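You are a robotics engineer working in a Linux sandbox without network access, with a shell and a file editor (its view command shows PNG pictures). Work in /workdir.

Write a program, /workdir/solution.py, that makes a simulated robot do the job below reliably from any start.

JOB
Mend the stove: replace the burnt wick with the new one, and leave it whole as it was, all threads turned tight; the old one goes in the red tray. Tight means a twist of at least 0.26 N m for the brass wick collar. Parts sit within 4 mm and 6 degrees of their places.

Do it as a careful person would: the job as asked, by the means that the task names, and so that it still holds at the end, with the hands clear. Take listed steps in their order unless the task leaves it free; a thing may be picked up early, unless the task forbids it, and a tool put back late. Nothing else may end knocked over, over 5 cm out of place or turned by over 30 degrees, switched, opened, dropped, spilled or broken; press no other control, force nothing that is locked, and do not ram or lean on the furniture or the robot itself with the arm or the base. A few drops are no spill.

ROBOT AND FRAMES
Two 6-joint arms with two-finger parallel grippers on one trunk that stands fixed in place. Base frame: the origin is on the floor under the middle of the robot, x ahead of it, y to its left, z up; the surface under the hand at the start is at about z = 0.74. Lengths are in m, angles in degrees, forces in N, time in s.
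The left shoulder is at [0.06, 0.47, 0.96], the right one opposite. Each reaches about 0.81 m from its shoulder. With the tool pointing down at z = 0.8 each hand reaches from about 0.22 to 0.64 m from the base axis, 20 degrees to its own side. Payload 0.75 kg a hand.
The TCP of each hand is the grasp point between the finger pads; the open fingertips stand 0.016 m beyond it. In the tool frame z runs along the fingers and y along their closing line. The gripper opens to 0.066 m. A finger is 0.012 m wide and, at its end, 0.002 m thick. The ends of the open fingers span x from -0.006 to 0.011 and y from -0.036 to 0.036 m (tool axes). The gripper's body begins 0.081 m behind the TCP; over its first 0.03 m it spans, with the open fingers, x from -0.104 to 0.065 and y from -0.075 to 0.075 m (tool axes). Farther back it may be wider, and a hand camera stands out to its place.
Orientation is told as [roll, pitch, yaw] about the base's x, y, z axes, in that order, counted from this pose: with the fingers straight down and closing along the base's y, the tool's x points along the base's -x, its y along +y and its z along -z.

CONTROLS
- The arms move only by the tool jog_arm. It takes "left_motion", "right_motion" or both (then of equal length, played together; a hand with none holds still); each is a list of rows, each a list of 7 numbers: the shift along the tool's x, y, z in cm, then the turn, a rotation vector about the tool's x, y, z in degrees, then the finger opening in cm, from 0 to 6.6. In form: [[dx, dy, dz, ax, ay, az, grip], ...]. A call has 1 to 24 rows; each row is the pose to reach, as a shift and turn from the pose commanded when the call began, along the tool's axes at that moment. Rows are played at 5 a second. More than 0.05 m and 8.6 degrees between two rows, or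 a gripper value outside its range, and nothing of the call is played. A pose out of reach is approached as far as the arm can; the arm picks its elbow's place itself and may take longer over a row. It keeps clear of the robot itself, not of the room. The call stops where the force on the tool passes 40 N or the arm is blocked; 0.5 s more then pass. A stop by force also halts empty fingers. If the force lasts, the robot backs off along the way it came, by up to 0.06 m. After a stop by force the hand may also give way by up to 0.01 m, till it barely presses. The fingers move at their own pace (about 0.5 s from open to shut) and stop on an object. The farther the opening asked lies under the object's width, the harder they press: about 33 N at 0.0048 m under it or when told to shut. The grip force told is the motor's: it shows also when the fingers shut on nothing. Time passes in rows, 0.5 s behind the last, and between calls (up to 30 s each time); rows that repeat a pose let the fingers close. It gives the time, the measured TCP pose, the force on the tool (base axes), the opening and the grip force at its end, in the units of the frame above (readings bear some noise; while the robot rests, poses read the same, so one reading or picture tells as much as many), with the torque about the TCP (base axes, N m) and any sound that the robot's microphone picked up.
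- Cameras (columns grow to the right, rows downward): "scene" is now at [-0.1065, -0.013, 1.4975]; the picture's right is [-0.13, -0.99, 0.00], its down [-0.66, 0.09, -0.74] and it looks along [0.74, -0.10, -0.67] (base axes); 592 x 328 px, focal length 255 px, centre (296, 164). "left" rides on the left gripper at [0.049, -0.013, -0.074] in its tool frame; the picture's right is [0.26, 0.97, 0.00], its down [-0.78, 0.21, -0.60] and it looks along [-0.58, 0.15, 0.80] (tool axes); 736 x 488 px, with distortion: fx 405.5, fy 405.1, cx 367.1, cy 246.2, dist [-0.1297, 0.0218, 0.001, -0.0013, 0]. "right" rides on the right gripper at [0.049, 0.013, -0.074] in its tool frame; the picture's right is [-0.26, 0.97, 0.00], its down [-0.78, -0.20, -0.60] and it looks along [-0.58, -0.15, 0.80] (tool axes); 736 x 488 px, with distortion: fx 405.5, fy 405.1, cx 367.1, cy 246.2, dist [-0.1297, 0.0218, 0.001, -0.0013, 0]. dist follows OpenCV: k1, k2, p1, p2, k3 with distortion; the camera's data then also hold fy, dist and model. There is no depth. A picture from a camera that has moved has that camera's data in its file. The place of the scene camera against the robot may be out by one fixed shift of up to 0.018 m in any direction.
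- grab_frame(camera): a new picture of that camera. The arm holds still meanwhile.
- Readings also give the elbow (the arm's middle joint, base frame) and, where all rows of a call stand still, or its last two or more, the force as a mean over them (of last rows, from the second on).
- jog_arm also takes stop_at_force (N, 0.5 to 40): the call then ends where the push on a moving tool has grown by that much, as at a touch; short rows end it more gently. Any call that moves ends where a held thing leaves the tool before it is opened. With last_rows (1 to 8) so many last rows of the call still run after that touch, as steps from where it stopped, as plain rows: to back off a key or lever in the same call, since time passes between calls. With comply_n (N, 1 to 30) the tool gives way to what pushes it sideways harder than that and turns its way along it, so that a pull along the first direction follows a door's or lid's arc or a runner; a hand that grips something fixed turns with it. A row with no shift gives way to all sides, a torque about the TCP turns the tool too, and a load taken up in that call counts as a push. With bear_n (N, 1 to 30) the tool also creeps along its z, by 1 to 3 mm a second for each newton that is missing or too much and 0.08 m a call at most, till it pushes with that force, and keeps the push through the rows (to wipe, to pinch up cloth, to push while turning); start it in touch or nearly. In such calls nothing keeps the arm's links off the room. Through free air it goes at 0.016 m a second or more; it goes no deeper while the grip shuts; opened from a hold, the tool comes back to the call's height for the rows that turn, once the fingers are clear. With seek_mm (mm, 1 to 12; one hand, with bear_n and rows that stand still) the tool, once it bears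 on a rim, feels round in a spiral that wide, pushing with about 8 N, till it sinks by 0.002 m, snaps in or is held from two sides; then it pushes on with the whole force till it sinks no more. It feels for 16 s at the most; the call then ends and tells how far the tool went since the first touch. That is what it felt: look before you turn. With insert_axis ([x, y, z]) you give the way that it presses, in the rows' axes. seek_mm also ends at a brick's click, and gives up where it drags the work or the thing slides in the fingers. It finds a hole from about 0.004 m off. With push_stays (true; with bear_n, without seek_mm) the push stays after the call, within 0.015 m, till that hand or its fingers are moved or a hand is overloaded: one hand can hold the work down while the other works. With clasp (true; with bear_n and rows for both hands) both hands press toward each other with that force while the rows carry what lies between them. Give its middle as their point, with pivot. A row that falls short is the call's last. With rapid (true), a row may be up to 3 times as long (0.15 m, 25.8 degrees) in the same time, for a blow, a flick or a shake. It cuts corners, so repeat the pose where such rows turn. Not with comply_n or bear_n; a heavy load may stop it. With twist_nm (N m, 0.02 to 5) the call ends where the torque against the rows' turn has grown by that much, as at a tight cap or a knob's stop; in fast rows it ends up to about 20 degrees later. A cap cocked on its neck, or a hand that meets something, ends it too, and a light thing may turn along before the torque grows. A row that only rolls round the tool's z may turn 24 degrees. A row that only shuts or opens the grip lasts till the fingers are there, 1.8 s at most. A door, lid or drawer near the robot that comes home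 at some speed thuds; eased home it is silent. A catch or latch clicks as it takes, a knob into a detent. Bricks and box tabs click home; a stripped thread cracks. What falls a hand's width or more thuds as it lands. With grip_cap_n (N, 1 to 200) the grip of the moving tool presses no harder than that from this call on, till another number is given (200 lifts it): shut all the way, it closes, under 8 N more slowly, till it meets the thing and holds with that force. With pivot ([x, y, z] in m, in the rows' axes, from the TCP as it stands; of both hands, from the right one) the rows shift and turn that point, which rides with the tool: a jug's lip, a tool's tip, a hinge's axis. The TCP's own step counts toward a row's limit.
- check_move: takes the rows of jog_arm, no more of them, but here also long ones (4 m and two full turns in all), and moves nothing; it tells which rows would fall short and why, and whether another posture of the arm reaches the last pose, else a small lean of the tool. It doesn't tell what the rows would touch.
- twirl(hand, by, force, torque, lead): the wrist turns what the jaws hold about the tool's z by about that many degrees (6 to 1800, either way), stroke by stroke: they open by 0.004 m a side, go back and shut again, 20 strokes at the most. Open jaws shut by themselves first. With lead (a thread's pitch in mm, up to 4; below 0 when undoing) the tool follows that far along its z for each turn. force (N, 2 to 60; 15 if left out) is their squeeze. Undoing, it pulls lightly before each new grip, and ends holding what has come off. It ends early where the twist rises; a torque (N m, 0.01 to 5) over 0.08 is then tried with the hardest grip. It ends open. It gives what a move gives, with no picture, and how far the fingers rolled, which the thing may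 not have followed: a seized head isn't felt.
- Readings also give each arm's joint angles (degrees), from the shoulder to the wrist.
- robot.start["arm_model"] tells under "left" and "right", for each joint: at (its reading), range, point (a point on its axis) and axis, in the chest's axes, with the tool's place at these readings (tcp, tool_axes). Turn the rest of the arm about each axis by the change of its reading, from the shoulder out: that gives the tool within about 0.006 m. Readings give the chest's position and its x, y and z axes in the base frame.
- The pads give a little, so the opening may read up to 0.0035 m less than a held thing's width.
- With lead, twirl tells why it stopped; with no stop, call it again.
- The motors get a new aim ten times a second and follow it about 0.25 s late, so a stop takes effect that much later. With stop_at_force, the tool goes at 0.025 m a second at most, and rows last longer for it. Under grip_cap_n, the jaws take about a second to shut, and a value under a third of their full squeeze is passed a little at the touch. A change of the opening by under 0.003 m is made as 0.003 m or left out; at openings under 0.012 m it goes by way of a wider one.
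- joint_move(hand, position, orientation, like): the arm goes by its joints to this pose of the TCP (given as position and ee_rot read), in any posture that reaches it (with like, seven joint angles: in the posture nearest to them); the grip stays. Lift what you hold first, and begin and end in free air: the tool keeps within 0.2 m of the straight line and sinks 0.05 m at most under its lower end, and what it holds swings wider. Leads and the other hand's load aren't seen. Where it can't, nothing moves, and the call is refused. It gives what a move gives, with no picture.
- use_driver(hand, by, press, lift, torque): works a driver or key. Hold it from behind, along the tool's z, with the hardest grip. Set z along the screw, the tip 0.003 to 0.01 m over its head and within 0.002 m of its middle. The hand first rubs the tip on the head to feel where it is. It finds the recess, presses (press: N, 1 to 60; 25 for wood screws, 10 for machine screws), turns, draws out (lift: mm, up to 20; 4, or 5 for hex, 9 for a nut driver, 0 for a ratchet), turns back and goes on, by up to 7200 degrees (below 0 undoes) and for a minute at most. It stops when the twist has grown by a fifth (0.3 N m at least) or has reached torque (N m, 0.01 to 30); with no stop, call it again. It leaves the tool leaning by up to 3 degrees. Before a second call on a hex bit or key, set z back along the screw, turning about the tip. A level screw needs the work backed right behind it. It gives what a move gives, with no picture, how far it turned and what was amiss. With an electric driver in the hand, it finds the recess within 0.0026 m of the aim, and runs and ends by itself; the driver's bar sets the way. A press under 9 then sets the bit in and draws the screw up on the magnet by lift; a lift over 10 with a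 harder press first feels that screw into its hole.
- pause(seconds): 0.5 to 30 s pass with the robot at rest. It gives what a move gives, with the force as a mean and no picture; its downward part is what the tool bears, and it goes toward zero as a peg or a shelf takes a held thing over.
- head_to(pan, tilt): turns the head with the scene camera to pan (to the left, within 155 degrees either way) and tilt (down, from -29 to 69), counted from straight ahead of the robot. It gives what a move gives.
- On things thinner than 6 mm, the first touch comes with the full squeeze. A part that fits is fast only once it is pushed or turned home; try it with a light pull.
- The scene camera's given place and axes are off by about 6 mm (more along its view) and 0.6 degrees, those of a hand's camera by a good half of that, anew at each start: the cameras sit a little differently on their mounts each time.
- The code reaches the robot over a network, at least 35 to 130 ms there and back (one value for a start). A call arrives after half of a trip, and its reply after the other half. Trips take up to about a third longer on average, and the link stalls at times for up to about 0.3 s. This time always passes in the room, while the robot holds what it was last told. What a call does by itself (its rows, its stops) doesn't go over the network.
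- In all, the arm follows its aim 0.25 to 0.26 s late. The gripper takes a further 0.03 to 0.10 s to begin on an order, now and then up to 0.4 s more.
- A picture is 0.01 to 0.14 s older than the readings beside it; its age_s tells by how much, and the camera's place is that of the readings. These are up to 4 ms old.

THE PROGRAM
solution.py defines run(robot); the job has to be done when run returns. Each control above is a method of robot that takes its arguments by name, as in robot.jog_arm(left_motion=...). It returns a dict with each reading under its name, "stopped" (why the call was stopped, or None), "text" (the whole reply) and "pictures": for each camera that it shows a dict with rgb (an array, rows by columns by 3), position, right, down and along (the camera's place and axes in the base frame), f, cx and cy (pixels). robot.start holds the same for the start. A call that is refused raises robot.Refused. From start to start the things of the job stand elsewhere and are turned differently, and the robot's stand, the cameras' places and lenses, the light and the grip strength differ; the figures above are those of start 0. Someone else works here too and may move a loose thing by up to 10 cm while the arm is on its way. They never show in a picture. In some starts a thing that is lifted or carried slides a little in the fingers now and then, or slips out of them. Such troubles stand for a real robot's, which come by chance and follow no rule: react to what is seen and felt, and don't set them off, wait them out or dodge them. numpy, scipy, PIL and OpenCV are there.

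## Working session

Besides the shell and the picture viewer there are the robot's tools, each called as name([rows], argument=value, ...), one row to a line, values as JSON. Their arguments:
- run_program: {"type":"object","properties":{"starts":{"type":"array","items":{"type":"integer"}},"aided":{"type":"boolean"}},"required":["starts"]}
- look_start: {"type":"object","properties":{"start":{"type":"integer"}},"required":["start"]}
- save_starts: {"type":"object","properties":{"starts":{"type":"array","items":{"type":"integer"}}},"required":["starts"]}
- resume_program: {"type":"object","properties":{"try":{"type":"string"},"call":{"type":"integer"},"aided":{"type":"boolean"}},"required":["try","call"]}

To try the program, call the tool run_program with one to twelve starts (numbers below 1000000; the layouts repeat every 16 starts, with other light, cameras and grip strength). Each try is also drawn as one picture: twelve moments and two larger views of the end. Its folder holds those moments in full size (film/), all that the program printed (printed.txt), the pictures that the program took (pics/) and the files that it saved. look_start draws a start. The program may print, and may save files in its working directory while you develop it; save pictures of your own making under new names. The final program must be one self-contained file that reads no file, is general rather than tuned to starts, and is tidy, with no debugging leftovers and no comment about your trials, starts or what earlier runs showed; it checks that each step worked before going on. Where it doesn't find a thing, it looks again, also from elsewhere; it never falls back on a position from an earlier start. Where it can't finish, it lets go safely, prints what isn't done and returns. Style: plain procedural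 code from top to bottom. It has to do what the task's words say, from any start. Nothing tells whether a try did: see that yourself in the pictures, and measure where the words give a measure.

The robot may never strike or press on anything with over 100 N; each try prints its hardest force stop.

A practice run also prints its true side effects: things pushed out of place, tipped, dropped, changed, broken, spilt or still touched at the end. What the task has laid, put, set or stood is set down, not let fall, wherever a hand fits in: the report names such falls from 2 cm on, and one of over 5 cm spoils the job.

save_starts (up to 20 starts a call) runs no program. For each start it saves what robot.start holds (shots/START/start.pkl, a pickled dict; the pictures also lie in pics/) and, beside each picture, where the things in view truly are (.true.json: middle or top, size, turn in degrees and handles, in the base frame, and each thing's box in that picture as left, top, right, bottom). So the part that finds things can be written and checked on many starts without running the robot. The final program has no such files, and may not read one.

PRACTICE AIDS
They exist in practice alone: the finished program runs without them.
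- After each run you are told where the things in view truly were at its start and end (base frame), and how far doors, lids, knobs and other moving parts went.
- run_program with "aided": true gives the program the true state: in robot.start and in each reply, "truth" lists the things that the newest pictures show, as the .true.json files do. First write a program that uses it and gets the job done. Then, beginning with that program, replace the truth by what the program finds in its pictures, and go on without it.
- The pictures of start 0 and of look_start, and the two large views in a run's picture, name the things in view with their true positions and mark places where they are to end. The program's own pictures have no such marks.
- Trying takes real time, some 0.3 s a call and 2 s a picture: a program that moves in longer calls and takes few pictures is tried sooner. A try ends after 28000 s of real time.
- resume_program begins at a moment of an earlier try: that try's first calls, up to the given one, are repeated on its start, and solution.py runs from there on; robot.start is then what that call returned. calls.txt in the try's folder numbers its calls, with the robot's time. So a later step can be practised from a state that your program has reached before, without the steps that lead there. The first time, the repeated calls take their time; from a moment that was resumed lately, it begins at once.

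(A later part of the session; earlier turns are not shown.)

```bash
cd /workdir; cat src/50_move.py src/60_see.py
```

```text
# ---------------------------------------------------------------- moving

DOWN = np.diag([-1.0, 1.0, -1.0])                           # the tool's axes with the fingers straight down
FRICTION = np.array([0.30, 0.65, 0.35, 0.12, 0.15, 0.15])   # degrees by which a moving joint trails its command
SAG = np.array([0, 2.1, 1.7, 1.5, 1.5, 0])                  # degrees that a joint gives per metre of lever
SAG_FORCE = 10.0                                            # the load (N) at the tool that would give as much
OPEN = 6.6
CLEARANCE = 0.02


def read_pose(reply, hand):
    turn = Rotation.from_euler('xyz', reply[hand + '_ee_rot'], degrees=True).as_matrix()
    return pose(reply[hand + '_position'], turn @ DOWN)


def camera_pose(picture):
    axes = np.transpose([picture['right'], picture['down'], picture['along']])
    return pose(picture['position'], Rotation.from_matrix(axes).as_matrix())


def new_arm(start, hand):
    side = 1 if hand == 'left' else -1
    mount = inv(read_pose(start, hand)) @ camera_pose(start['pictures'][hand])
    mount[:3, 3] = 0.0486, -0.013 * side, -0.0743
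    arm = Record(name=hand, side=side, chain=arm_chain(start, hand), mount=mount, offsets=np.zeros(6),
                 shift=np.zeros(3), calibrated=False, resting=False, opening=OPEN, held=None, grip=None)
    take_reading(arm, start)
    rebase(arm)
    return arm


def take_reading(arm, reply):
    """Notes the joint angles (refined by the finer pose reading), the finger gap and the torque."""
    angles = np.array(reply[arm.name + '_joint angles'])[arm.chain['real']]
    frame, points, axes = forward(arm.chain, angles)
    shift, turn = gap_between(frame, read_pose(reply, arm.name))
    slopes = np.c_[np.cross(axes, frame[:3, 3] - points), 0.5 * axes].T
    arm.angles = angles + np.degrees(np.linalg.solve(slopes.T @ slopes + 0.2 * np.eye(6),
                                                     slopes.T @ np.r_[shift, 0.5 * np.radians(turn)]))
    arm.gap = reply[arm.name + '_finger_gap']
    arm.force = np.array(reply[arm.name + '_force'])
    arm.torque = np.array(reply[arm.name + '_ft_torque'])
    if arm.held:
        arm.held.frame = tool(arm) @ inv(arm.grip)


def call(control, **arguments):
    """Uses a control of the robot and notes the readings of its reply."""
    try:
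        reply = getattr(world.robot, control)(**arguments)
    except world.robot.Refused as refusal:
        raise Trouble(f'{control} was refused: {refusal}')
    for arm in world.arms.values():
        take_reading(arm, reply)
    return reply


def sag(arm, angles):
    """Degrees by which each joint's command has to lead it against gravity, less what it is to push down."""
    frame, points, axes = forward(arm.chain, angles)
    levers = (np.cross(frame[:3, 3] - points, [0, 0, 1.0]) * axes).sum(1)
    return levers * SAG * (1 - arm.push / SAG_FORCE) + arm.trim


def rebase(arm):
    """After a move that the robot ended by itself, takes the command to be where the arm rests."""
    arm.trim, arm.push = np.zeros(6), 0
    arm.command = arm.angles + sag(arm, arm.angles)
    arm.aim = arm.angles.copy()


def tool_at(arm, angles):
    return pose(arm.shift) @ forward(arm.chain, angles + arm.offsets)[0]


def tool(arm):
    """Where the tool truly is, by the calibrated arm model."""
    return tool_at(arm, arm.angles)


def shoulder(arm):
    return arm.chain['points'][1]


def heading_to(arm, place):
    return bearing(place - shoulder(arm))


def hand_pose(position, yaw=0.0, lean=0.0, spin=0.0):
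    """Tool pose with the fingers leaning forward by `lean` toward the heading `yaw`, spun about themselves."""
    return pose(position, Rotation.from_euler('ZYZ', [yaw, -lean, spin], degrees=True).as_matrix() @ DOWN)


def angles_for(arm, goal, near):
    """The joint readings near these that put the tool at goal, or None if it is out of comfortable reach."""
    angles = inverse(arm.chain, pose(-arm.shift) @ goal, near + arm.offsets)
    if angles is None:
        return None
    angles = angles - arm.offsets
    low, high = arm.chain['range'].T
    inside = np.all((angles > low + 3) & (angles < high - 3))
    return angles if inside and angles[2] > STRAIGHT_ELBOW + 6 and 8 < angles[4] < 119 else None


def posture(arm, goal):
    """Joint readings for goal with the elbow up and the wrist bent down, or None."""
    if norm(apply(goal, (0, 0, -0.2)) - shoulder(arm)) > 0.63:
        return None
    seed = np.array([-arm.side * heading_to(arm, apply(goal, (0, 0, -0.2))), 25, 70, 0, 70, 0.0])
    frame, _, axes = forward(arm.chain, seed)
    seed[5] = gap_between(frame, goal)[1] @ axes[5]
    return angles_for(arm, goal, seed)


def reachable(arm, goal):
    """Whether the tool gets there with some millimetres to spare."""
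    spare = 0.004 * toward(heading_to(arm, goal[:3, 3]))
    return posture(arm, goal) is not None and posture(arm, pose(spare) @ goal) is not None


def row_count(frame, goal, step):
    """How many rows of `step` metres, or of a turn to match, lie between two poses."""
    shift, turn = gap_between(frame, goal)
    return max(norm(shift) / step, norm(turn) / min(8, 280 * step))


def play(arm, commands, **options):
    """Sends joint commands as rows of jog_arm; gives why the robot stopped them, if it did."""
    queue = [arm.command]
    for angles in commands:
        count = row_count(forward(arm.chain, queue[-1])[0], forward(arm.chain, angles)[0], 0.045)
        queue.extend(np.linspace(queue[-1], angles, int(count) + 2)[1:])
    arm.resting = False
    for first in range(1, len(queue), 24):
        chunk = queue[first:first + 24]
        origin = inv(forward(arm.chain, arm.command)[0])
        steps = [origin @ forward(arm.chain, angles)[0] for angles in chunk]
        rows = [np.r_[100 * step[:3, 3], turn_of(step), arm.opening].tolist() for step in steps]
        reply = call('jog_arm', **{arm.name + '_motion': rows}, **options)
        arm.command = chunk[-1]
        stopped = reply['stopped'] or any('out of reach' in key for key in reply)
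        if stopped:
            rebase(arm)
        check_hold(arm)
        if stopped:
            return stopped
    return None


def check_hold(arm):
    if arm.held and arm.gap < arm.held.width / 2:
        part, arm.held = arm.held, None
        part.known, part.fallen = False, True
        raise Trouble(f'the {part.name} slipped out of the fingers')


def follow(arm, path, **options):
    """Plays a joint path, leading each joint by its friction, and leaves the command mid-way in the dead band."""
    ways = np.clip(np.diff(np.vstack([arm.angles, path[1:]]), axis=0) / 0.08, -1, 1)
    commands = [angles + sag(arm, angles) + FRICTION * way for angles, way in zip(path[1:], ways)]
    rest = path[-1] + sag(arm, path[-1])
    commands += [rest + FRICTION * np.where(ways[-1] < 0, -1, 1) * k for k in (1, 1, -0.9, -0.9, 0)]
    arm.aim = path[-1]
    return play(arm, commands, **options)


def settle(arm, within):
    """Corrects the command till the tool is within so many metres of its aim."""
    for _ in range(5):
        shift, turn = gap_between(tool(arm), tool_at(arm, arm.aim))
        if norm(shift) + 0.05 * np.radians(norm(turn)) < within:
            return
        arm.trim = np.clip(arm.trim + 0.8 * (arm.aim - arm.angles), -4, 4)
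        if follow(arm, np.array([arm.aim, arm.aim])):
            return


def move(arm, *goals, step=0.01, **options):
    """Straight moves of the tool through the goals, `step` metres a row; gives why they were stopped."""
    path = [arm.aim]
    for goal in goals:
        here = tool_at(arm, path[-1])
        shift, turn = gap_between(here, goal)
        count = int(row_count(here, goal, step)) + 1
        for k in np.arange(1, count + 1) / count:
            axes = pose(turn=k * turn)[:3, :3] @ here[:3, :3]
            path.append(angles_for(arm, pose(here[:3, 3] + k * shift, axes), path[-1]))
            if path[-1] is None:
                raise Trouble(f'the {arm.name} hand cannot reach {np.round(goal[:3, 3], 3)}')
    return follow(arm, np.array(path), **options)


def press(arm, force):
    """Pushes straight down with about so many newtons, till told otherwise."""
    arm.push = force
    play(arm, [arm.aim + sag(arm, arm.aim)] * 2)


def roll(arm, degrees, step=22.0, **options):
    """Turns the wrist alone, anticlockwise seen from behind the hand; gives why it was stopped."""
    count = int(abs(degrees) / step) + 1
    for first in range(0, count, 22):
        turns = degrees / count * np.arange(1, min(count - first, 22) + 1)
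        rows = [[0, 0, 0, 0, 0, -turn, arm.opening] for turn in np.r_[turns, turns[-1], turns[-1]]]
        stopped = call('jog_arm', **{arm.name + '_motion': rows}, **options)['stopped']
        arm.command, arm.aim = (angles + [0, 0, 0, 0, 0, arm.side * turns[-1]] for angles in (arm.command, arm.aim))
        if stopped:
            rebase(arm)
            return stopped
    return None


def set_fingers(arm, opening, force=200):
    arm.opening = opening
    play(arm, [arm.command] * 4, grip_cap_n=force)


def shortfall(arm, angles, obstacles, margin, load=None):
    """How far the arm at these angles, with its load (part, grip), must rise to clear table and obstacles."""
    frame, joints, _ = forward(arm.chain, angles + arm.offsets)
    frame, joints = pose(arm.shift) @ frame, joints + arm.shift
    half = max(arm.opening / 200, arm.gap / 2)
    balls = np.array([ball for side in (1, -1) for ball in (
        (0.003, side * half, 0.009, 0.008), (0.003, side * (half + 0.008), -0.02, 0.015),
        (0.003, side * (half + 0.014), -0.055, 0.025), (0, side * 0.05, -0.11, 0.033),
        (0.044, side * 0.015, -0.09, 0.022), (-0.08, side * 0.025, -0.105, 0.026))] + [(0, 0, -0.16, 0.045)])
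    centres = np.vstack([apply(frame, balls[:, :3]), np.linspace(joints[2], joints[4], 5)])
    radii = np.r_[balls[:, 3], [0.04] * 5]
    discs = np.c_[centres[:, :2], radii, centres[:, 2] - radii]
    if load:
        discs = np.vstack([discs, extent(load[0], frame @ inv(load[1]))[:4]])
    floor = np.full(len(discs), world.table)
    for x, y, radius, _, top in obstacles:
        over = np.hypot(discs[:, 0] - x, discs[:, 1] - y) < discs[:, 2] + radius + margin
        floor[over] = np.maximum(floor[over], top)
    return (floor + margin - discs[:, 3]).max()


def obstacles(without=()):
    return [extent(thing, thing.frame) for thing in placed_things(without)]


def travel(arm, goal):
    """Swings the arm to goal, clear of all known things; a load is kept as low as they allow."""
    end = posture(arm, goal)
    if end is None:
        raise Trouble(f'the {arm.name} hand cannot reach {np.round(goal[:3, 3], 3)}')
    path, around = np.linspace(arm.aim, end, 30), obstacles()
    load = (arm.held, arm.grip) if arm.held else None
    for sweep in range(3):
        places = np.array([tool_at(arm, angles)[:3, 3] for angles in path])
        rise = np.array([shortfall(arm, angles, around, CLEARANCE - 0.002, load) for angles in path])
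        sinks = np.r_[False, [bool(load) and sweep == 0] * (len(path) - 2), False]
        needed = places[:, 2] + np.where(sinks, rise + 0.005, np.maximum(rise, 0))
        wanted = (needed - norm(places[:, None, :2] - places[:, :2], axis=2)).max(1)
        wanted = wanted if load else np.maximum(wanted, places[:, 2])
        swing = np.degrees((wanted - places[:, 2]) / norm((places - shoulder(arm))[:, :2], axis=1))
        path = path + np.outer(swing, [0, -1, 0, 0, 1, 0])
        path[:, 4] = np.clip(path[:, 4], 10, max(118, arm.aim[4]))
    path = np.vstack([arm.aim, path, end])
    frames = [tool_at(arm, angles) for angles in path]
    way = np.cumsum([0] + [row_count(a, b, 0.025 if load else 0.036) + 1e-6 for a, b in zip(frames, frames[1:])])
    pace = np.minimum(1, 0.4 * (1 + np.minimum(np.arange(int(way[-1]) + 3), np.arange(int(way[-1]) + 3)[::-1])))
    marks = np.cumsum(np.r_[0, pace]) / pace.sum() * way[-1]
    if follow(arm, np.transpose([np.interp(marks, way, joint) for joint in path.T])):
        raise Trouble(f'the {arm.name} arm was stopped on its way')


def go_to_rest(arm):
    """Brings an empty hand to its own side, high up and out of the head camera's view of the table."""
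    if not arm.resting:
        arm.opening = OPEN
        travel(arm, hand_pose(shoulder(arm) + (0.30, 0.03 * arm.side, 0.09), 0, 12))
        arm.resting = True


def take_turn(arm):
    """Gets the other arm out of this one's way."""
    for other in world.arms.values():
        if other is not arm:
            go_to_rest(other)


# ---------------------------------------------------------------- looking

SEEN = 0.35     # the share of a model's edges that must match for the thing to count as seen


def finger_cover(gap):
    """Solids, in the tool's frame, that take in all of the fingers that the hand camera can see."""
    wedge = [(9, -1, 17), (-3, -1, 17), (9, 2.7, 17), (-3, 2.7, 17), (-21, -1, -70), (-21, 30, -70),
             (20.5, 27, -40), (20.5, -1, -40), (19.5, 30, -70)]
    knuckle = [(x, y, z) for x, z in ((18, -34), (25, -38), (28.5, -45), (27, -53), (18, -70), (5, -70))
               for y in (2, 27)]
    return both_fingers(wedge, 'unknown', gap) + both_fingers(knuckle, 'unknown', gap)


def both_fingers(corners, colour, gap):
    return [hull([(x, side * y, z) for x, y, z in corners], colour, pose((0, side * gap / 2, 0))) for side in (1, -1)]


def look(arm):
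    """A picture of the hand camera, with its pose and what hides parts of it."""
    view = prepare(world.robot.grab_frame(camera=arm.name)['pictures'][arm.name])
    view.update(pose=tool(arm) @ arm.mount, cover=moved(inv(arm.mount), finger_cover(arm.gap)))
    return view


def look_from_head(pan, tilt):
    for arm in world.arms.values():
        if not arm.held:
            go_to_rest(arm)
    call('head_to', pan=pan, tilt=tilt)
    picture = world.robot.grab_frame(camera='scene')['pictures']['scene']
    return dict(prepare(picture), pose=pose(world.head_error) @ camera_pose(picture), cover=[])


def viewing_pose(arm, target, distance, lean=0, turn=0, spin=0):
    """A pose within reach, as near as may be to the one asked for, from which the hand camera faces target."""
    for scale in (1, 0.85, 1.2, 0.7, 1.45):
        for more in (0, 10, 20, 30):
            axes = hand_pose((0, 0, 0), heading_to(arm, target) + turn, lean + more, spin)
            camera = axes @ arm.mount
            goal = pose(target - scale * distance * camera[:3, 2] - camera[:3, 3]) @ axes
            if reachable(arm, goal) and shortfall(arm, posture(arm, goal), obstacles(), CLEARANCE) < 0:
                return goal
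    return None


def look_at(arm, target, distance, **way):
    arm.opening = OPEN
    goal = viewing_pose(arm, target, distance, **way)
    if goal is None:
        raise Trouble(f'the {arm.name} hand cannot get a view of {np.round(target, 2)}')
    take_turn(arm)
    travel(arm, goal)
    return look(arm)


def seen_from(view, frame, solids, others):
    """Solids at frame, all that may hide them, and the way up, in the camera's frame."""
< truncated lines 342-351 >
..., twists, (camera @ frame)[:3, 3], tries)
    result['frame'] = view['pose'] @ result['motion'] @ camera @ frame
    return result


def surroundings(without):
    """The solids, in the base frame, of all known things but these."""
    return [solid for thing in world.things if root(thing).known and thing not in without
            for solid in moved(thing.frame, thing.solids)]


def observe(view, thing, shifts, turns, frame=None):
    """Measures a thing, with what rests on it, near where it should be: True, False, or None if it is hidden."""
    frame = thing.frame if frame is None else frame
    solids, others = pile_solids(thing), surroundings(pile(thing))
    if len(visible_edges(view, *seen_from(view, frame, solids, others))[0]) < 30:
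        return None
    result = locate(view, solids, frame, freedoms(pose(apply(frame, (0, 0, thing.height / 2))), shifts, turns), others)
    if result['share'] < SEEN:
        return False
    shift_pile(thing, result['frame'])
    return True


def observe_standing(view, thing, shift=0.006):
    """Measures a thing that stands flat on the table."""
    flat = pose((*thing.frame[:2, 3], world.table), (0, 0, bearing(thing.frame[:, 0])))
    return observe(view, thing, (shift, shift, 0.0015), (0.4, 0.4, 3 if thing.period else 0), flat)


def observe_held(view, arm):
    """Measures how the held part sits in the fingers."""
    part = arm.held
    for scale in (1, 3):
        free = freedoms(tool(arm), np.array([0.002, 0.001, 0.002]) * scale, np.array([2, 3, 2]) * scale)
        result = locate(view, part.solids, part.frame, free, surroundings([part]))
        if result['share'] > SEEN + 0.15 / scale:
            part.frame = result['frame']
            arm.grip = inv(part.frame) @ tool(arm)
            return True
    return False


def is_round(solid):
    return 'points' in solid and norm(solid['at'][:2, 2:]) < 0.005


def best_yaw(view, solids, frame, period):
    """Turns a frame about its own axis till the handles, knobs and bars among the solids match best."""
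    odd, plain = [s for s in solids if not is_round(s)], [s for s in solids if is_round(s)]

    def match(turned_frame):
        points, normals, steps = visible_edges(view, *seen_from(view, turned_frame, odd, moved(frame, plain)))
        if not len(points):
            return 0
        return (np.tanh(response(view, 'coarse', project(view, points)[:, None], normals, steps) / 0.2) - 0.2).sum()

    return max((spun(frame, yaw) for yaw in np.arange(0, period, 2.5)), key=match)


# ---------------------------------------------------------------- calibrating

def calibrate_mount(arm):
    """Finds the camera's place on the hand from the open fingers, held over bare table."""
    tips = [(x, y, z) for xs, width, z in (((7.9, -1.9), 1.7, 16), ((14.5, -8.6), 15.2, -16))
            for x in xs for y in (0, width)]
    shafts = [(x, y, z) for xs, width, z in (((15.5, -9.6), 16, -14), ((30, -20), 36, -60))
              for x in xs for y in (-1, width)]
    for aside in (0.3, 0.15, 0.4):
        spot = free_spot(0.1, [arm], (0.45, arm.side * aside))
        view = look_at(arm, spot.frame[:3, 3], 0.22)
        fits = []
        for depth in (-0.005, 0, 0.005):
            guess = pose((0, 0, depth)) @ inv(arm.mount)
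            result = fit(view, moved(guess, both_fingers(tips, 'black', arm.gap)),
                         moved(guess, both_fingers(shafts, 'unknown', arm.gap)), np.array([0, 0, -1.0]),
                         freedoms(np.eye(4), 0.003, 0.3), guess[:3, 3])
            fits.append((result['share'], inv(result['motion'] @ guess)))
        share, mount = max(fits, key=lambda pair: pair[0])
        if share > 0.45:
            arm.mount = mount
            return
    raise GiveUp(f'the {arm.name} camera does not show its fingers')


def solve_calibration(arm, sightings, stove, stove_fixed):
    """Joint offsets, camera mount and stove pose that best explain how the hand camera saw the stove."""
    def unpack(x):
        place = pose(stove[:3, 3] + x[9:12], (0, 0, bearing(stove[:, 0]) + x[12]))
        return x[:6], x[6:9], place, arm.mount @ pose(x[13:16], x[16:])

    def misses(x):
        offsets, shift, place, mount = unpack(x)
        out = [offsets / (0.5, 0.5, 0.5, 3, 3, 3), x[13:] / (0.0004, 0.0004, 0.0015, 0.3, 0.3, 0.3),
               [(place[2, 3] - world.table) / 0.003], x[9:13] / (0.0003, 0.0003, 0.0003, 0.3) * stove_fixed]
        drift = []
        for angles, seen in sightings:
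            frame = pose(shift) @ forward(arm.chain, angles + offsets)[0]
            gap, turn = gap_between(frame @ mount @ seen, place)
            out += [gap / 0.0007, turn / (0.2, 0.2, 0.4)]
            drift.append(frame[:3, 3] - forward(arm.chain, angles)[0][:3, 3])
        return np.concatenate(out + [np.mean(drift, 0) / 0.004])

    scale = [1] * 6 + [0.003] * 6 + [1] + [0.001] * 3 + [0.3] * 3
    solution = least_squares(misses, np.zeros(19), loss='soft_l1', f_scale=2, x_scale=scale)
    return unpack(solution.x), np.sqrt(np.mean(solution.fun ** 2))


def sight_stove(view, first):
    """The stove's pose as an uncalibrated arm sees it, or None."""
    tank = world.tank
    solids, frame, others = pile_solids(tank), tank.frame, surroundings(pile(tank))
    about = pose(view['pose'][:3, 3])
    wide = np.vstack([freedoms(about, 0.012, 2.5), freedoms(frame, 0, (0, 0, 2))])
    result = locate(view, [s for s in solids if is_round(s) or not first], frame, wide, others, tries=6)
    frame = best_yaw(view, solids, result['frame'], 360) if first else result['frame']
    result = locate(view, solids, frame, freedoms(frame, 0.003, (1.5, 1.5, 3)), others)
    return result['frame'] if result['share'] > SEEN else None


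def calibrate(arm):
    """Learns where this hand and its camera truly are, from several views of the stove."""
    if arm.calibrated:
        return
    tank, sightings = world.tank, []
    stove_fixed = any(other.calibrated for other in world.arms.values())
    calibrate_mount(arm)
    ways = [(10, 30, 0), (-5, 0, 0), (20, 0, 0), (8, -30, 0), (15, 0, -80), (15, 15, 40), (25, -15, 0), (5, 15, -40)]
    for lean, turn, spin in ways:
        top = max(extent(thing, thing.frame)[4] for thing in pile(tank))
        target = np.r_[tank.frame[:2, 3], world.table + 0.6 * (top - world.table)]
        way = dict(lean=lean, turn=turn * arm.side, spin=spin * arm.side)
        if viewing_pose(arm, target, 0.29, **way) is None:
            continue
        view = look_at(arm, target, 0.29, **way)
        frame = sight_stove(view, first=not sightings and not stove_fixed)
        if frame is None:
            continue
        sightings.append((arm.angles.copy(), inv(view['pose']) @ frame))
        stove = tank.frame if stove_fixed else frame
        (arm.offsets, arm.shift, stove, mount), miss = solve_calibration(arm, sightings, stove, stove_fixed)
        shift_pile(tank, stove)
        if len(sightings) >= (3 if stove_fixed else 5) and miss < 1.5:
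            arm.mount, arm.calibrated = mount, True
            world.table = world.table if stove_fixed else stove[2, 3]
            return
    raise GiveUp(f'the {arm.name} arm could not be calibrated on the stove')


# ---------------------------------------------------------------- finding

HEAD_VIEWS = (0, 48), (25, 42), (-25, 42), (10, 58)
WORK_AREA = np.array([0.45, 0.0])


def resting_pose(thing, tilt, yaw):
    """The thing's frame when it rests, tilted so far, with its middle over the origin."""
    turn = Rotation.from_euler('ZY', [yaw, tilt], degrees=True).as_matrix()
    outline = thing.solids[0]['points'] + (0, thing.solids[0]['at'][2, 3] - thing.height / 2)
    lowest = (outline @ (-np.sin(np.radians(tilt)), np.cos(np.radians(tilt)))).min()
    lowest = min(lowest, -thing.height / 2 * abs(turn[2, 2]))
    return pose((0, 0, -lowest), turn) @ pose((0, 0, -thing.height / 2))


def lying_tilt(thing):
    return min(range(55, 110), key=lambda tilt: apply(resting_pose(thing, tilt, 0), (0, 0, thing.height / 2))[2])


def attitudes(thing):
    """The ways in which a thing may rest on the table."""
    yaws = range(0, 90, 15) if thing.period == 90 else [0]
    ways = [pose(turn=(0, 0, yaw)) for yaw in yaws]
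    if thing.fallen:
        ways += [resting_pose(thing, 180, yaw) for yaw in yaws]
        ways += [resting_pose(thing, lying_tilt(thing), yaw) for yaw in range(0, 360, 20) if thing.height > 0.03]
    return ways


def square(count):
    """The points of a square grid, from -count to count."""
    line = np.arange(-count, count + 1.0)
    return np.stack([*np.meshgrid(line, line), np.zeros((len(line),) * 2)], -1)


def on_table(place):
    return world.near_edge < place[0] < world.far_edge


def detail(patch, blur):
    """The mid-sized contrasts of a colour patch, relative to its brightness."""
    patch = np.asarray(patch, np.float32)
    sharp, smooth = (cv2.GaussianBlur(patch, (0, 0), sigma) for sigma in (blur, 4))
    return ((sharp - smooth) @ OPPONENT.T / (smooth.mean(2, keepdims=True) + 0.3 * patch.mean() + 1)).astype(np.float32)


def scan_cell(view, solids, others, ways, middle, size, cell, side):
    """Compares a square of the table with the solids' looks in each attitude; gives scored poses."""
    camera, eye = inv(view['pose']), view['pose'][:3, 3]
    step, half = size / 14, 18
    centre = apply(camera @ pose(cell) @ ways[0], middle)
    across = unit(np.cross((0, 1, 0), centre))
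    axes = step * np.array([across, np.cross(unit(centre), across), (0, 0, 0)])
    grid = centre + square(half + int(0.7 * side / step)) @ axes
    pixels = project(view, grid).astype(np.float32)
    zoom = step * view['focal'][0] / centre[2]
    patch = cv2.remap(cv2.GaussianBlur(view['rgb'], (0, 0), 0.4 * zoom), pixels, None, cv2.INTER_LINEAR,
                      borderMode=cv2.BORDER_REPLICATE)
    rays = (grid / grid[..., 2:])[::2, ::2]
    hidden = np.isfinite(cast(view['cover'] + moved(camera, others), rays.reshape(-1, 3), camera[:3, 2])[0])
    hidden = maximum_filter(hidden.reshape(rays.shape[:2]), 2).repeat(2, 0).repeat(2, 1)[:len(grid), :len(grid)]
    seen = detail(patch, 0.8) * (in_picture(view, pixels) & ~hidden)[..., None]
    found = []
    for way in ways:
        frame = pose(cell) @ way
        level = apply(frame, middle)
        rays = (apply(camera, level) + square(half) @ axes).reshape(-1, 3)
        depths, colours = cast(moved(camera @ frame, solids), rays / rays[:, 2:], camera[:3, 2])
        outline = maximum_filter(np.isfinite(depths).reshape(2 * half + 1, -1), 5).astype(np.float32)
        expected = detail(np.nan_to_num(colours, nan=40).reshape(*outline.shape, 3), np.hypot(0.9, 0.7 / zoom))
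        expected *= outline[..., None]
        energy = cv2.matchTemplate((seen ** 2).sum(2), outline, cv2.TM_CCORR) + 0.002 * outline.sum()
        scores = cv2.matchTemplate(seen, expected, cv2.TM_CCORR) / norm(expected) / np.sqrt(energy)
        for row, column in np.argwhere((scores == maximum_filter(scores, 9)) & (scores > 0.2)):
            ray = apply(view['pose'], grid[row + half, column + half]) - eye
            shift = eye + ray * (level[2] - eye[2]) / ray[2] - level
            if np.abs(shift).max() < 0.65 * side and on_table(level + shift):
                found.append((scores[row, column], pose(shift) @ frame))
    return found


def search(view, thing, centre, span):
    """Where a thing may rest on the table within `span` of centre: fits, the best first."""
    group, eye = pile(thing), view['pose'][:3, 3]
    solids, others = pile_solids(thing), surroundings(group)
    plain = [solid for solid in solids if is_round(solid) or thing.period == 90]
    top = max((inv(thing.frame) @ other.frame)[2, 3] + other.height for other in group)
    middle, size = np.array([0, 0, top / 2]), np.hypot(thing.radius, top / 2)
    centre = np.r_[centre[:2], world.table]
    side = 0.2 * norm(centre - eye)
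    found = []
    for cell in centre + side * square(int(span / side + 0.5)).reshape(-1, 3):
        shown = in_picture(view, project(view, apply(inv(view['pose']), cell)), -20)
        if shown and any(on_table(cell + (k * side / 2, 0, 0)) for k in (-1, 1)):
            found += scan_cell(view, plain, others, attitudes(thing), middle, size, cell, side)
    results = []
    for likeness, frame in sorted(found, key=lambda pair: -pair[0])[:12 if thing.fallen else 4]:
        free = freedoms(pose(apply(frame, middle)), (size / 12, size / 12, 0.003), (1, 1, 6) if tilt_of(frame) < 1 else (3, 3, 8))
        result = dict(locate(view, plain, frame, free, others, tries=1), likeness=likeness)
        if result['share'] > SEEN and result['count'] > 6:
            results.append(result)
    results.sort(key=lambda result: -result['share'] - result['likeness'])
    for result in results[:1] if thing.period > 90 else []:
        result['frame'] = best_yaw(view, solids, result['frame'], thing.period)
    return results


def survey():
    """Notes roughly where the head camera shows the stove, the tray and the new wick."""
    wanted = [world.tank, world.tray, world.new_wick]
    for pan, tilt in HEAD_VIEWS:
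        view = look_from_head(pan, tilt)
        for thing in wanted:
            for result in [] if thing.known else search(view, thing, WORK_AREA, 0.75)[:1]:
                shift_pile(thing, result['frame'])
                thing.known = True
        if all(thing.known for thing in wanted):
            return
    if not world.tank.known:
        raise GiveUp('the stove is nowhere to be seen')


def inspect(thing, place, span, distance):
    """Searches round a place with a hand camera; tells whether the thing is there."""
    place = np.r_[place[:2], world.table + thing.height / 2]
    for arm in sorted(world.arms.values(), key=lambda arm: norm(place - shoulder(arm)) - 0.25 * arm.calibrated):
        if viewing_pose(arm, place, distance) is not None:
            calibrate(arm)
            for result in search(look_at(arm, place, distance), thing, place, span)[:1]:
                shift_pile(thing, result['frame'])
                thing.known = True
            break
    return thing.known


def find(thing):
    """Looks for a thing: round its last place, then with the head, then all over the table."""
    thing.known, thing.on = False, None
    if on_table(middle_of(thing)) and inspect(thing, middle_of(thing), 0.16, 0.32):
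        return
    for pan, tilt in HEAD_VIEWS[:2]:
        for result in search(look_from_head(pan, tilt), thing, WORK_AREA, 0.75)[:2]:
            if inspect(thing, result['frame'][:3, 3], 0.06, 0.28):
                return
    places = [np.array([x, world.tank.frame[1, 3] + y]) for x in (0.35, 0.55) for y in np.arange(-0.5, 0.6, 0.25)]
    for place in sorted(places, key=lambda place: norm(place - middle_of(thing)[:2])):
        if inspect(thing, place, 0.16, 0.34):
            return
    raise GiveUp(f'the {thing.name} is nowhere to be found')
```

```bash
cd /workdir; cat src/70_carry.py src/80_job.py
```

```text
# ---------------------------------------------------------------- carrying

PAD = 0.003         # the middle of the finger pads along the tool's x
PRESS = 0.004       # how far the command goes on beyond a touch
THREAD = 0.006      # how high the collar sits before its thread takes


def free_spot(radius, arms, near, reach=(0.31, 0.55)):
    """The patch of bare table nearest to `near` that is within the arms' reach and not kept for a part."""
    stove = world.tank.frame[:3, 3]
    spots = (square(70) * 0.01 + (WORK_AREA[0], stove[1], world.table)).reshape(-1, 3)
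    x, aside = spots[:, 0], np.abs(spots[:, 1] - stove[1])
    good = (x - radius > world.near_edge + 0.03) & (x + radius < stove[0] + 0.03 + 0.35 * aside)
    good &= aside + radius < 0.63
    for arm in arms:
        distance = norm((spots - shoulder(arm))[:, :2], axis=1)
        good &= (distance > reach[0]) & (distance < reach[1])
    taken = obstacles() + [extent(spot, spot.frame) for spot in world.parks.values()]
    room = np.min([norm(spots[:, :2] - other[:2], axis=1) - other[2] for other in taken], 0) - radius
    good &= room > 0.015
    if not good.any():
        raise GiveUp('there is no room on the table')
    cost = norm(spots[:, :2] - near, axis=1) + 10 * np.maximum(0.05 - room, 0)
    spot = new_thing('table', [], 0, 0, 1000 * radius)
    spot.frame = pose(spots[good][cost[good].argmin()])
    return spot


def choose_parks(arm):
    """Keeps a spot beside the stove for each part, so that those that come off last stand nearest."""
    for part in [world.spreader, world.collar] + world.covers[1:]:
        near = world.tank.frame[:2, 3] + (-0.15, (0.4 if part.out else 0.08) * arm.side)
        world.parks[part] = free_spot(part.radius, [arm], near, (0.30 + part.out, 0.55 + part.out))


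def place_on(part, base):
    """The part's frame when it stands on base, but for a turn about its axis."""
    rise = part.seat - base.seat + THREAD * (part is world.collar) if base is part.guide else base.floor
    return pose(apply(base.frame, (0, 0, rise)), root(base).frame[:3, :3])


def headroom(part, frame, base):
    """How far a part at frame must rise to be clear of the pile of base."""
    others = [thing for thing in pile(root(base)) if thing is not part] if base else []
    top = max([world.table] + [extent(thing, thing.frame)[4] for thing in others])
    return max(top - extent(part, frame)[3], 0) + CLEARANCE


def hover(arm, frame, grip, height):
    """Tool pose for holding a part `height` above frame, tipped about its foot as far as the reach demands."""
    for tip in (0, 2, 4, 7):
        turn = pose(turn=tip * toward(heading_to(arm, frame[:3, 3]) - 90))[:3, :3]
        goal = pose(frame[:3, 3] + (0, 0, height), turn @ frame[:3, :3]) @ grip
        if reachable(arm, goal):
            return goal
    return None


def workable(arm, part, frame, grip, base):
    """Whether the hand can hold the part so at frame, and lift it, without touching anything else."""
    if not reachable(arm, frame @ grip):
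        return False
    around = obstacles([part] + (pile(root(base)) if base else []))
    return (shortfall(arm, posture(arm, frame @ grip), around, 0.002) < 0
            and hover(arm, frame, grip, max(0.035, headroom(part, frame, base))) is not None)


def grips(arm, part):
    """Tool poses, in the part's frame, that take it as it rests; the most natural first."""
    heading = bearing(toward(heading_to(arm, middle_of(part))) @ part.frame[:3, :3])
    for turn in (0, -30, 30, -60, 60, -90, 90):
        yaw = heading + turn
        if part.period == 90:
            yaw = 45 + 90 * round((yaw - 45) / 90)
        for lean in part.leans:
            position = (0, 0, part.grip_height) - part.out * toward(yaw)
            yield hand_pose(position, yaw, lean, part.spin * arm.side) @ pose((-PAD, 0, 0))


def yaw_for(arm, part, base, grip):
    """The turn of the part on base with which this grip can set it there, or None."""
    frame = place_on(part, base)
    if base is part.guide and part.period:
        yaws = [0] if part.period > 90 else [0, 90, -90, 180]
    else:
        facing = -(frame @ spun(grip, part.spin * arm.side))[:3, 0] + (frame @ grip)[:3, 2]
        yaws = heading_to(arm, frame[:3, 3]) - bearing(facing) + np.array([0, -25, 25, -50, 50, -80, 80])
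    return next((yaw for yaw in yaws if workable(arm, part, spun(frame, yaw), grip, base)), None)


def plan_carry(part, base):
    """An arm and a grip that take the part from where it is to base, or None."""
    for arm in sorted(world.arms.values(), key=lambda arm: arm is not world.worker):
        for grip in grips(arm, part):
            if workable(arm, part, part.frame, grip, part.on) and yaw_for(arm, part, base, grip) is not None:
                return arm, grip
    return None


def plan_relay(part):
    """A spot on the table where both arms can take the part, with the arm and grip that bring it there."""
    for reach in (0.6, 0.66):
        try:
            spot = free_spot(part.radius, world.arms.values(), (0.36, 0), (0.31, reach))
        except GiveUp:
            continue
        plan = plan_carry(part, spot)
        if plan and norm(spot.frame[:2, 3] - part.frame[:2, 3]) > 0.01:
            return spot, plan
    raise GiveUp(f'the {part.name} cannot be brought to its place from where it is')


def centre_on_guide(part):
    """Notes a part that sits on its guide as being exactly on its axis, so that errors do not add up."""
    place = place_on(part, part.guide)
    off = inv(place) @ part.frame
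    shift_pile(part, place @ pose((0, 0, off[2, 3] * (part is world.collar)), (0, 0, bearing(off[:, 0]))))


def confirm(view, part):
    """Measures a part and what it rests on; tells whether it is there."""
    if part.on is None:
        return bool(observe(view, part, (0.008, 0.008, 0.002), (1.5, 1.5, 4 if part.period else 0)))
    observe_standing(view, root(part))
    play_room = 0.005 if part.on is world.tray else 0.0015
    return bool(observe(view, part, (play_room, play_room, 0.002), (2, 2, 3 if part.period else 0)))


def check_base(view, base):
    """Looks past the held part at where it is to go; a shift of a few millimetres is taken for a poor view."""
    bottom = root(base)
    before = bottom.frame
    if observe_standing(view, bottom, 0.008 if base is world.tray else 0.003) is False:
        bottom.known = False
        raise Trouble(f'the {bottom.name} is not where it was')
    if norm(bottom.frame[:2, 3] - before[:2, 3]) < 0.005:
        shift_pile(bottom, before)


def take(arm, part):
    """Shuts the fingers on the part that lies between them."""
    set_fingers(arm, 0, part.squeeze)
    if abs(arm.gap - part.width) > 0.002 + 0.06 * part.width:
        set_fingers(arm, part.opening)
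        raise Trouble(f'the fingers did not close on the {part.name} as they should')
    arm.held, arm.grip = part, inv(part.frame) @ tool(arm)


def lift_off(arm):
    """Lifts the held part straight off what it rests on."""
    part = arm.held
    frame = tool_at(arm, arm.aim) @ inv(arm.grip)
    height = headroom(part, frame, part.on)
    part.on = None
    stops = [hover(arm, frame, arm.grip, share * height) for share in (0.55, 1)]
    if stops[-1] is None or move(arm, *stops, step=0.007):
        raise Trouble(f'the {part.name} does not come up')
    settle(arm, 0.005)


def pick_up(arm, part, grip):
    calibrate(arm)
    take_turn(arm)
    arm.opening = part.opening
    travel(arm, hover(arm, part.frame, grip, 0.035))
    if not confirm(look(arm), part):
        root(part).known = False
        raise Trouble(f'the {part.name} is not where it was')
    goal = part.frame @ grip
    if move(arm, raised(goal, 0.025), goal):
        raise Trouble(f'the hand was stopped on its way down to the {part.name}')
    settle(arm, 0.0013)
    take(arm, part)
    lift_off(arm)


def wiggle(arm, centre, radius):
    """Circles the pressing hand, so that a part that has caught on a rim finds its way in."""
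    circle = [pose(radius * min(1, k / 4) * toward(45 * k)) @ centre for k in range(1, 14)]
    move(arm, *circle, centre)


def lower(arm, goal, entry):
    """Lowers the held part to goal, minding the fit that begins `entry` above it; tells whether it got there."""
    target = goal @ arm.grip
    move(arm, raised(target, entry + 0.006))
    settle(arm, 0.0008 if entry else 0.002)
    for level in [entry - 0.006] * (entry > 0.015) + [0]:
        for radius in (0.004, 0.006, 0.008, None):
            move(arm, raised(target, level - PRESS), step=0.004)
            height = tool(arm)[2, 3] - target[2, 3]
            if height < level + (0.003 if entry else 0.008):
                break
            if radius is None or not entry:
                return False
            wiggle(arm, raised(target, height - PRESS), radius)
    if entry:
        move(arm, raised(target, height))
    return True


def let_go(arm):
    """Takes the push off the held part and opens the fingers."""
    part, arm.held = arm.held, None
    arm.trim, arm.aim = np.zeros(6), arm.angles.copy()
    press(arm, 0)
    set_fingers(arm, part.opening)


def set_down(arm, base):
    """Carries the held part to base, sets it there and looks at how it sits."""
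    part = arm.held
    yaw = yaw_for(arm, part, base, arm.grip)
    if yaw is None:
        raise Trouble(f'the {part.name} cannot be set on the {base.name} with this grip')
    goal = spun(place_on(part, base), yaw)
    height = headroom(part, goal, base)
    travel(arm, hover(arm, goal, arm.grip, height))
    view = look(arm)
    observe_held(view, arm)
    if base.solids:
        check_base(view, base)
    goal = spun(place_on(part, base), yaw)
    if not lower(arm, goal, part.entry if base is part.guide else 0):
        move(arm, hover(arm, goal, arm.grip, height))
        raise Trouble(f'the {part.name} does not go down on the {base.name}')
    let_go(arm)
    part.frame, part.on, part.fallen = goal, base if base.solids else None, False
    move(arm, hover(arm, goal, arm.grip, 0.035))
    if not confirm(look(arm), part):
        part.known, part.on, part.fallen = False, None, True
        raise Trouble(f'the {part.name} did not stay where it was set')


def in_place(part, base):
    """Whether the part sits on base as it should."""
    if not part.known or holder(part) or part.on is not (base if base.solids else None):
        return False
    off = inv(place_on(part, base)) @ part.frame
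    if base is not part.guide:
        return norm(off[:2, 3]) < 0.025 and abs(off[2, 3]) < 0.006 and tilt_of(off) < 8
    turn = (bearing(off[:, 0]) + part.period / 2) % part.period - part.period / 2 if part.period else 0
    sunk = THREAD * (part is world.collar)
    return norm(off[:2, 3]) < 0.004 and -0.004 - sunk < off[2, 3] < 0.003 and tilt_of(off) < 3.2 and abs(turn) < 3.5


def holder(part):
    return next((arm for arm in world.arms.values() if arm.held is part), None)


def put_aside(arm):
    """Sets the held part on the nearest free patch of table."""
    part = arm.held
    set_down(arm, free_spot(part.radius, [arm], middle_of(part)[:2]))


def carry_on(part, base, rest_first):
    """Does the next thing that it takes to get a part onto base."""
    arm, base_lost = holder(part), base.solids and not root(base).known
    if arm and (rest_first or base_lost):
        put_aside(arm)
    elif arm:
        set_down(arm, base)
    elif base_lost:
        find(root(base))
    elif not root(part).known:
        find(root(part))
    else:
        plan = plan_carry(part, base)
        stop, (arm, grip) = (base, plan) if plan else plan_relay(part)
        pick_up(arm, part, grip)
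        set_down(arm, stop)


def bring(part, base):
    """Brings a part onto base from wherever it is, and tries again where a step fails."""
    failures = 0
    for _ in range(15):
        if in_place(part, base):
            if base is part.guide:
                centre_on_guide(part)
            return
        try:
            carry_on(part, base, rest_first=failures % 3 == 2)
        except Trouble as trouble:
            print(f'Trying again: {trouble}.')
            failures += 1
    raise GiveUp(f'the {part.name} could not be set on the {base.name}')


# ---------------------------------------------------------------- the collar

WRIST_END = 160     # degrees that the wrist turns either way in a stroke
TIGHT = 0.26        # N m that the collar needs
TWIST = 0.40        # N m that it is given


def collar_height():
    """How far the collar stands above the place where its thread is home."""
    return (inv(world.tank.frame) @ world.collar.frame)[2, 3] - world.collar.seat


def over_collar(yaw):
    return hand_pose(apply(world.collar.frame, (0, 0, world.collar.grip_height)), yaw)


def measure_collar(arm):
    if not confirm(look(arm), world.collar):
        world.tank.known = False
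        raise Trouble('the collar is not where it was')
    centre_on_guide(world.collar)


def close_on_collar(arm, wrist):
    collar = world.collar
    if norm(tool(arm)[:3, 3] - over_collar(0)[:3, 3]) > 0.01:
        heading = heading_to(arm, collar.frame[:3, 3])
        take_turn(arm)
        arm.opening = collar.opening
        travel(arm, raised(over_collar(heading), 0.035))
        measure_collar(arm)
        move(arm, over_collar(heading))
    roll(arm, wrist - arm.side * arm.aim[5])
    measure_collar(arm)
    move(arm, over_collar(bearing(-tool_at(arm, arm.aim)[:3, 0])))
    settle(arm, 0.001)
    take(arm, collar)


def grip_collar(arm, wrist):
    """Takes the collar anew, with the wrist's axis on its own and the wrist turned anticlockwise by so much."""
    if arm.held:
        let_go(arm)
    for _ in range(4):
        try:
            if not world.tank.known:
                find(world.tank)
            return close_on_collar(arm, wrist)
        except Trouble as trouble:
            print(f'Trying again: {trouble}.')
            move(arm, raised(tool(arm), 0.035))
    raise GiveUp('the collar cannot be gripped')


def collar_is_free(arm):
    """Pulls lightly on the held collar; it stays up only if it comes without the tank."""
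    start, collar = tool(arm), world.collar
    move(arm, raised(start, 0.016), step=0.004)
    collar.on = None
    if tool(arm)[2, 3] - start[2, 3] > 0.007:
        observe(look(arm), world.tank, (0.002, 0.002, 0.004), (0.5, 0.5, 0))
    free, collar.on = collar_height() > THREAD + 0.004, world.tank
    if not free:
        move(arm, start, step=0.004)
    return free


def unscrew_collar(arm):
    """Turns the collar off its thread, stroke by stroke; the hand presses at first so that the tank stays put."""
    for stroke in range(10):
        grip_collar(arm, -WRIST_END)
        last_turn = collar_height() > THREAD - 0.0018 or stroke > 3
        if stroke == 0:
            press(arm, 10)
            roll(arm, 18, step=3)
            if abs(arm.torque[2]) > TWIST:
                raise GiveUp('the collar does not come loose')
            press(arm, 0)
        roll(arm, WRIST_END - arm.side * arm.aim[5], step=15)
        try:
            if last_turn and collar_is_free(arm):
                return lift_off(arm)
        except Trouble as trouble:
            if world.collar.fallen:
                return print(f'Trying again: {trouble}.')
            raise
    raise GiveUp('the collar does not come off its thread')


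def run_collar_down(arm):
    """Turns the collar down its thread till it meets its seat; gives the torque that friction alone showed."""
    friction = []
    for _ in range(8):
        grip_collar(arm, WRIST_END)
        height = collar_height()
        press(arm, 4)
        if not roll(arm, -2 * WRIST_END, step=14 if height > 0.0033 else 7, twist_nm=0.15):
            friction.append(arm.torque[2])
        elif height < 0.003:
            return np.median(friction) if friction else 0.1
    raise GiveUp('the collar does not run down its thread')


def tighten_collar(arm, friction):
    """Tightens the collar in small steps, pressing so that the tank stays put; grips anew where it slips."""
    best = 0
    for wrist in (20, 55, 5, 40, -10):
        grip_collar(arm, wrist)
        press(arm, 12)
        twists = [0]
        while len(twists) < 14 and max(twists) - 0.12 < twists[-1] < TWIST:
            roll(arm, -2)
            twists.append(arm.torque[2] - friction)
        best = max(best, *twists)
        roll(arm, 2)
        if best >= TWIST:
            break
    let_go(arm)
    move(arm, raised(tool(arm), 0.035))
    measure_collar(arm)
    if best < TIGHT + 0.04 or collar_height() > 0.002:
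        raise GiveUp(f'the collar is not tight (it took {best:.2f} N m)')


# ---------------------------------------------------------------- the job

def get_ready():
    """Finds the things, and calibrates the arm that is nearer to the stove."""
    survey()
    rough = world.tank.frame[:3, 3].copy()
    world.worker = min(world.arms.values(), key=lambda arm: norm(rough - shoulder(arm)))
    world.far_edge = rough[0] + 0.17
    calibrate(world.worker)
    world.head_error = np.r_[(world.tank.frame[:3, 3] - rough)[:2], 0]
    for thing in (world.tray, world.new_wick):
        shift_pile(thing, pose(world.head_error) @ thing.frame)
    choose_parks(world.worker)


def mend_stove(to_do):
    """Does the job, striking each stage off the list as it is done."""
    w = world
    get_ready()
    for part in reversed(w.covers):
        bring(part, w.parks[part])
    unscrew_collar(w.worker)
    bring(w.collar, w.parks[w.collar])
    to_do.pop(0)
    bring(w.old_wick, w.tray)
    to_do.pop(0)
    bring(w.new_wick, w.tank)
    to_do.pop(0)
    bring(w.collar, w.tank)
    tighten_collar(w.worker, run_collar_down(w.worker))
    to_do.pop(0)
    for part in w.covers:
        bring(part, part.guide)
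    to_do.pop(0)


def stand_back(arm):
    """Leaves what the hand holds on the table, or on its thread, and gets the hand clear."""
    try:
        if arm.held and arm.held.on is None:
            put_aside(arm)
    except (Trouble, GiveUp) as trouble:
        print(f'While putting a part aside: {trouble}.')
    try:
        if arm.held and arm.held.on is None:
            move(arm, raised(tool(arm), world.table - extent(arm.held, arm.held.frame)[3]), stop_at_force=10)
        if arm.held:
            let_go(arm)
            move(arm, raised(tool(arm), 0.035))
        go_to_rest(arm)
    except Trouble as trouble:
        print(f'While standing back: {trouble}.')


def run(robot):
    vars(world).update(robot=robot, table=0.74, near_edge=0.22, far_edge=0.76, head_error=np.zeros(3), parks={})
    world.arms = {hand: new_arm(robot.start, hand) for hand in ('left', 'right')}
    describe_things()
    to_do = ['taking the stove apart', 'putting the burnt wick in the red tray', 'fitting the new wick',
             'screwing the collar tight', 'putting the stove together']
    try:
        mend_stove(to_do)
    except (Trouble, GiveUp) as trouble:
        print(f'Stopped: {trouble}.')
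    for arm in sorted(world.arms.values(), key=lambda arm: arm.held is None):
        stand_back(arm)
    print('Not done: ' + ', '.join(to_do) + '.' if to_do else 'The stove is mended.')
```

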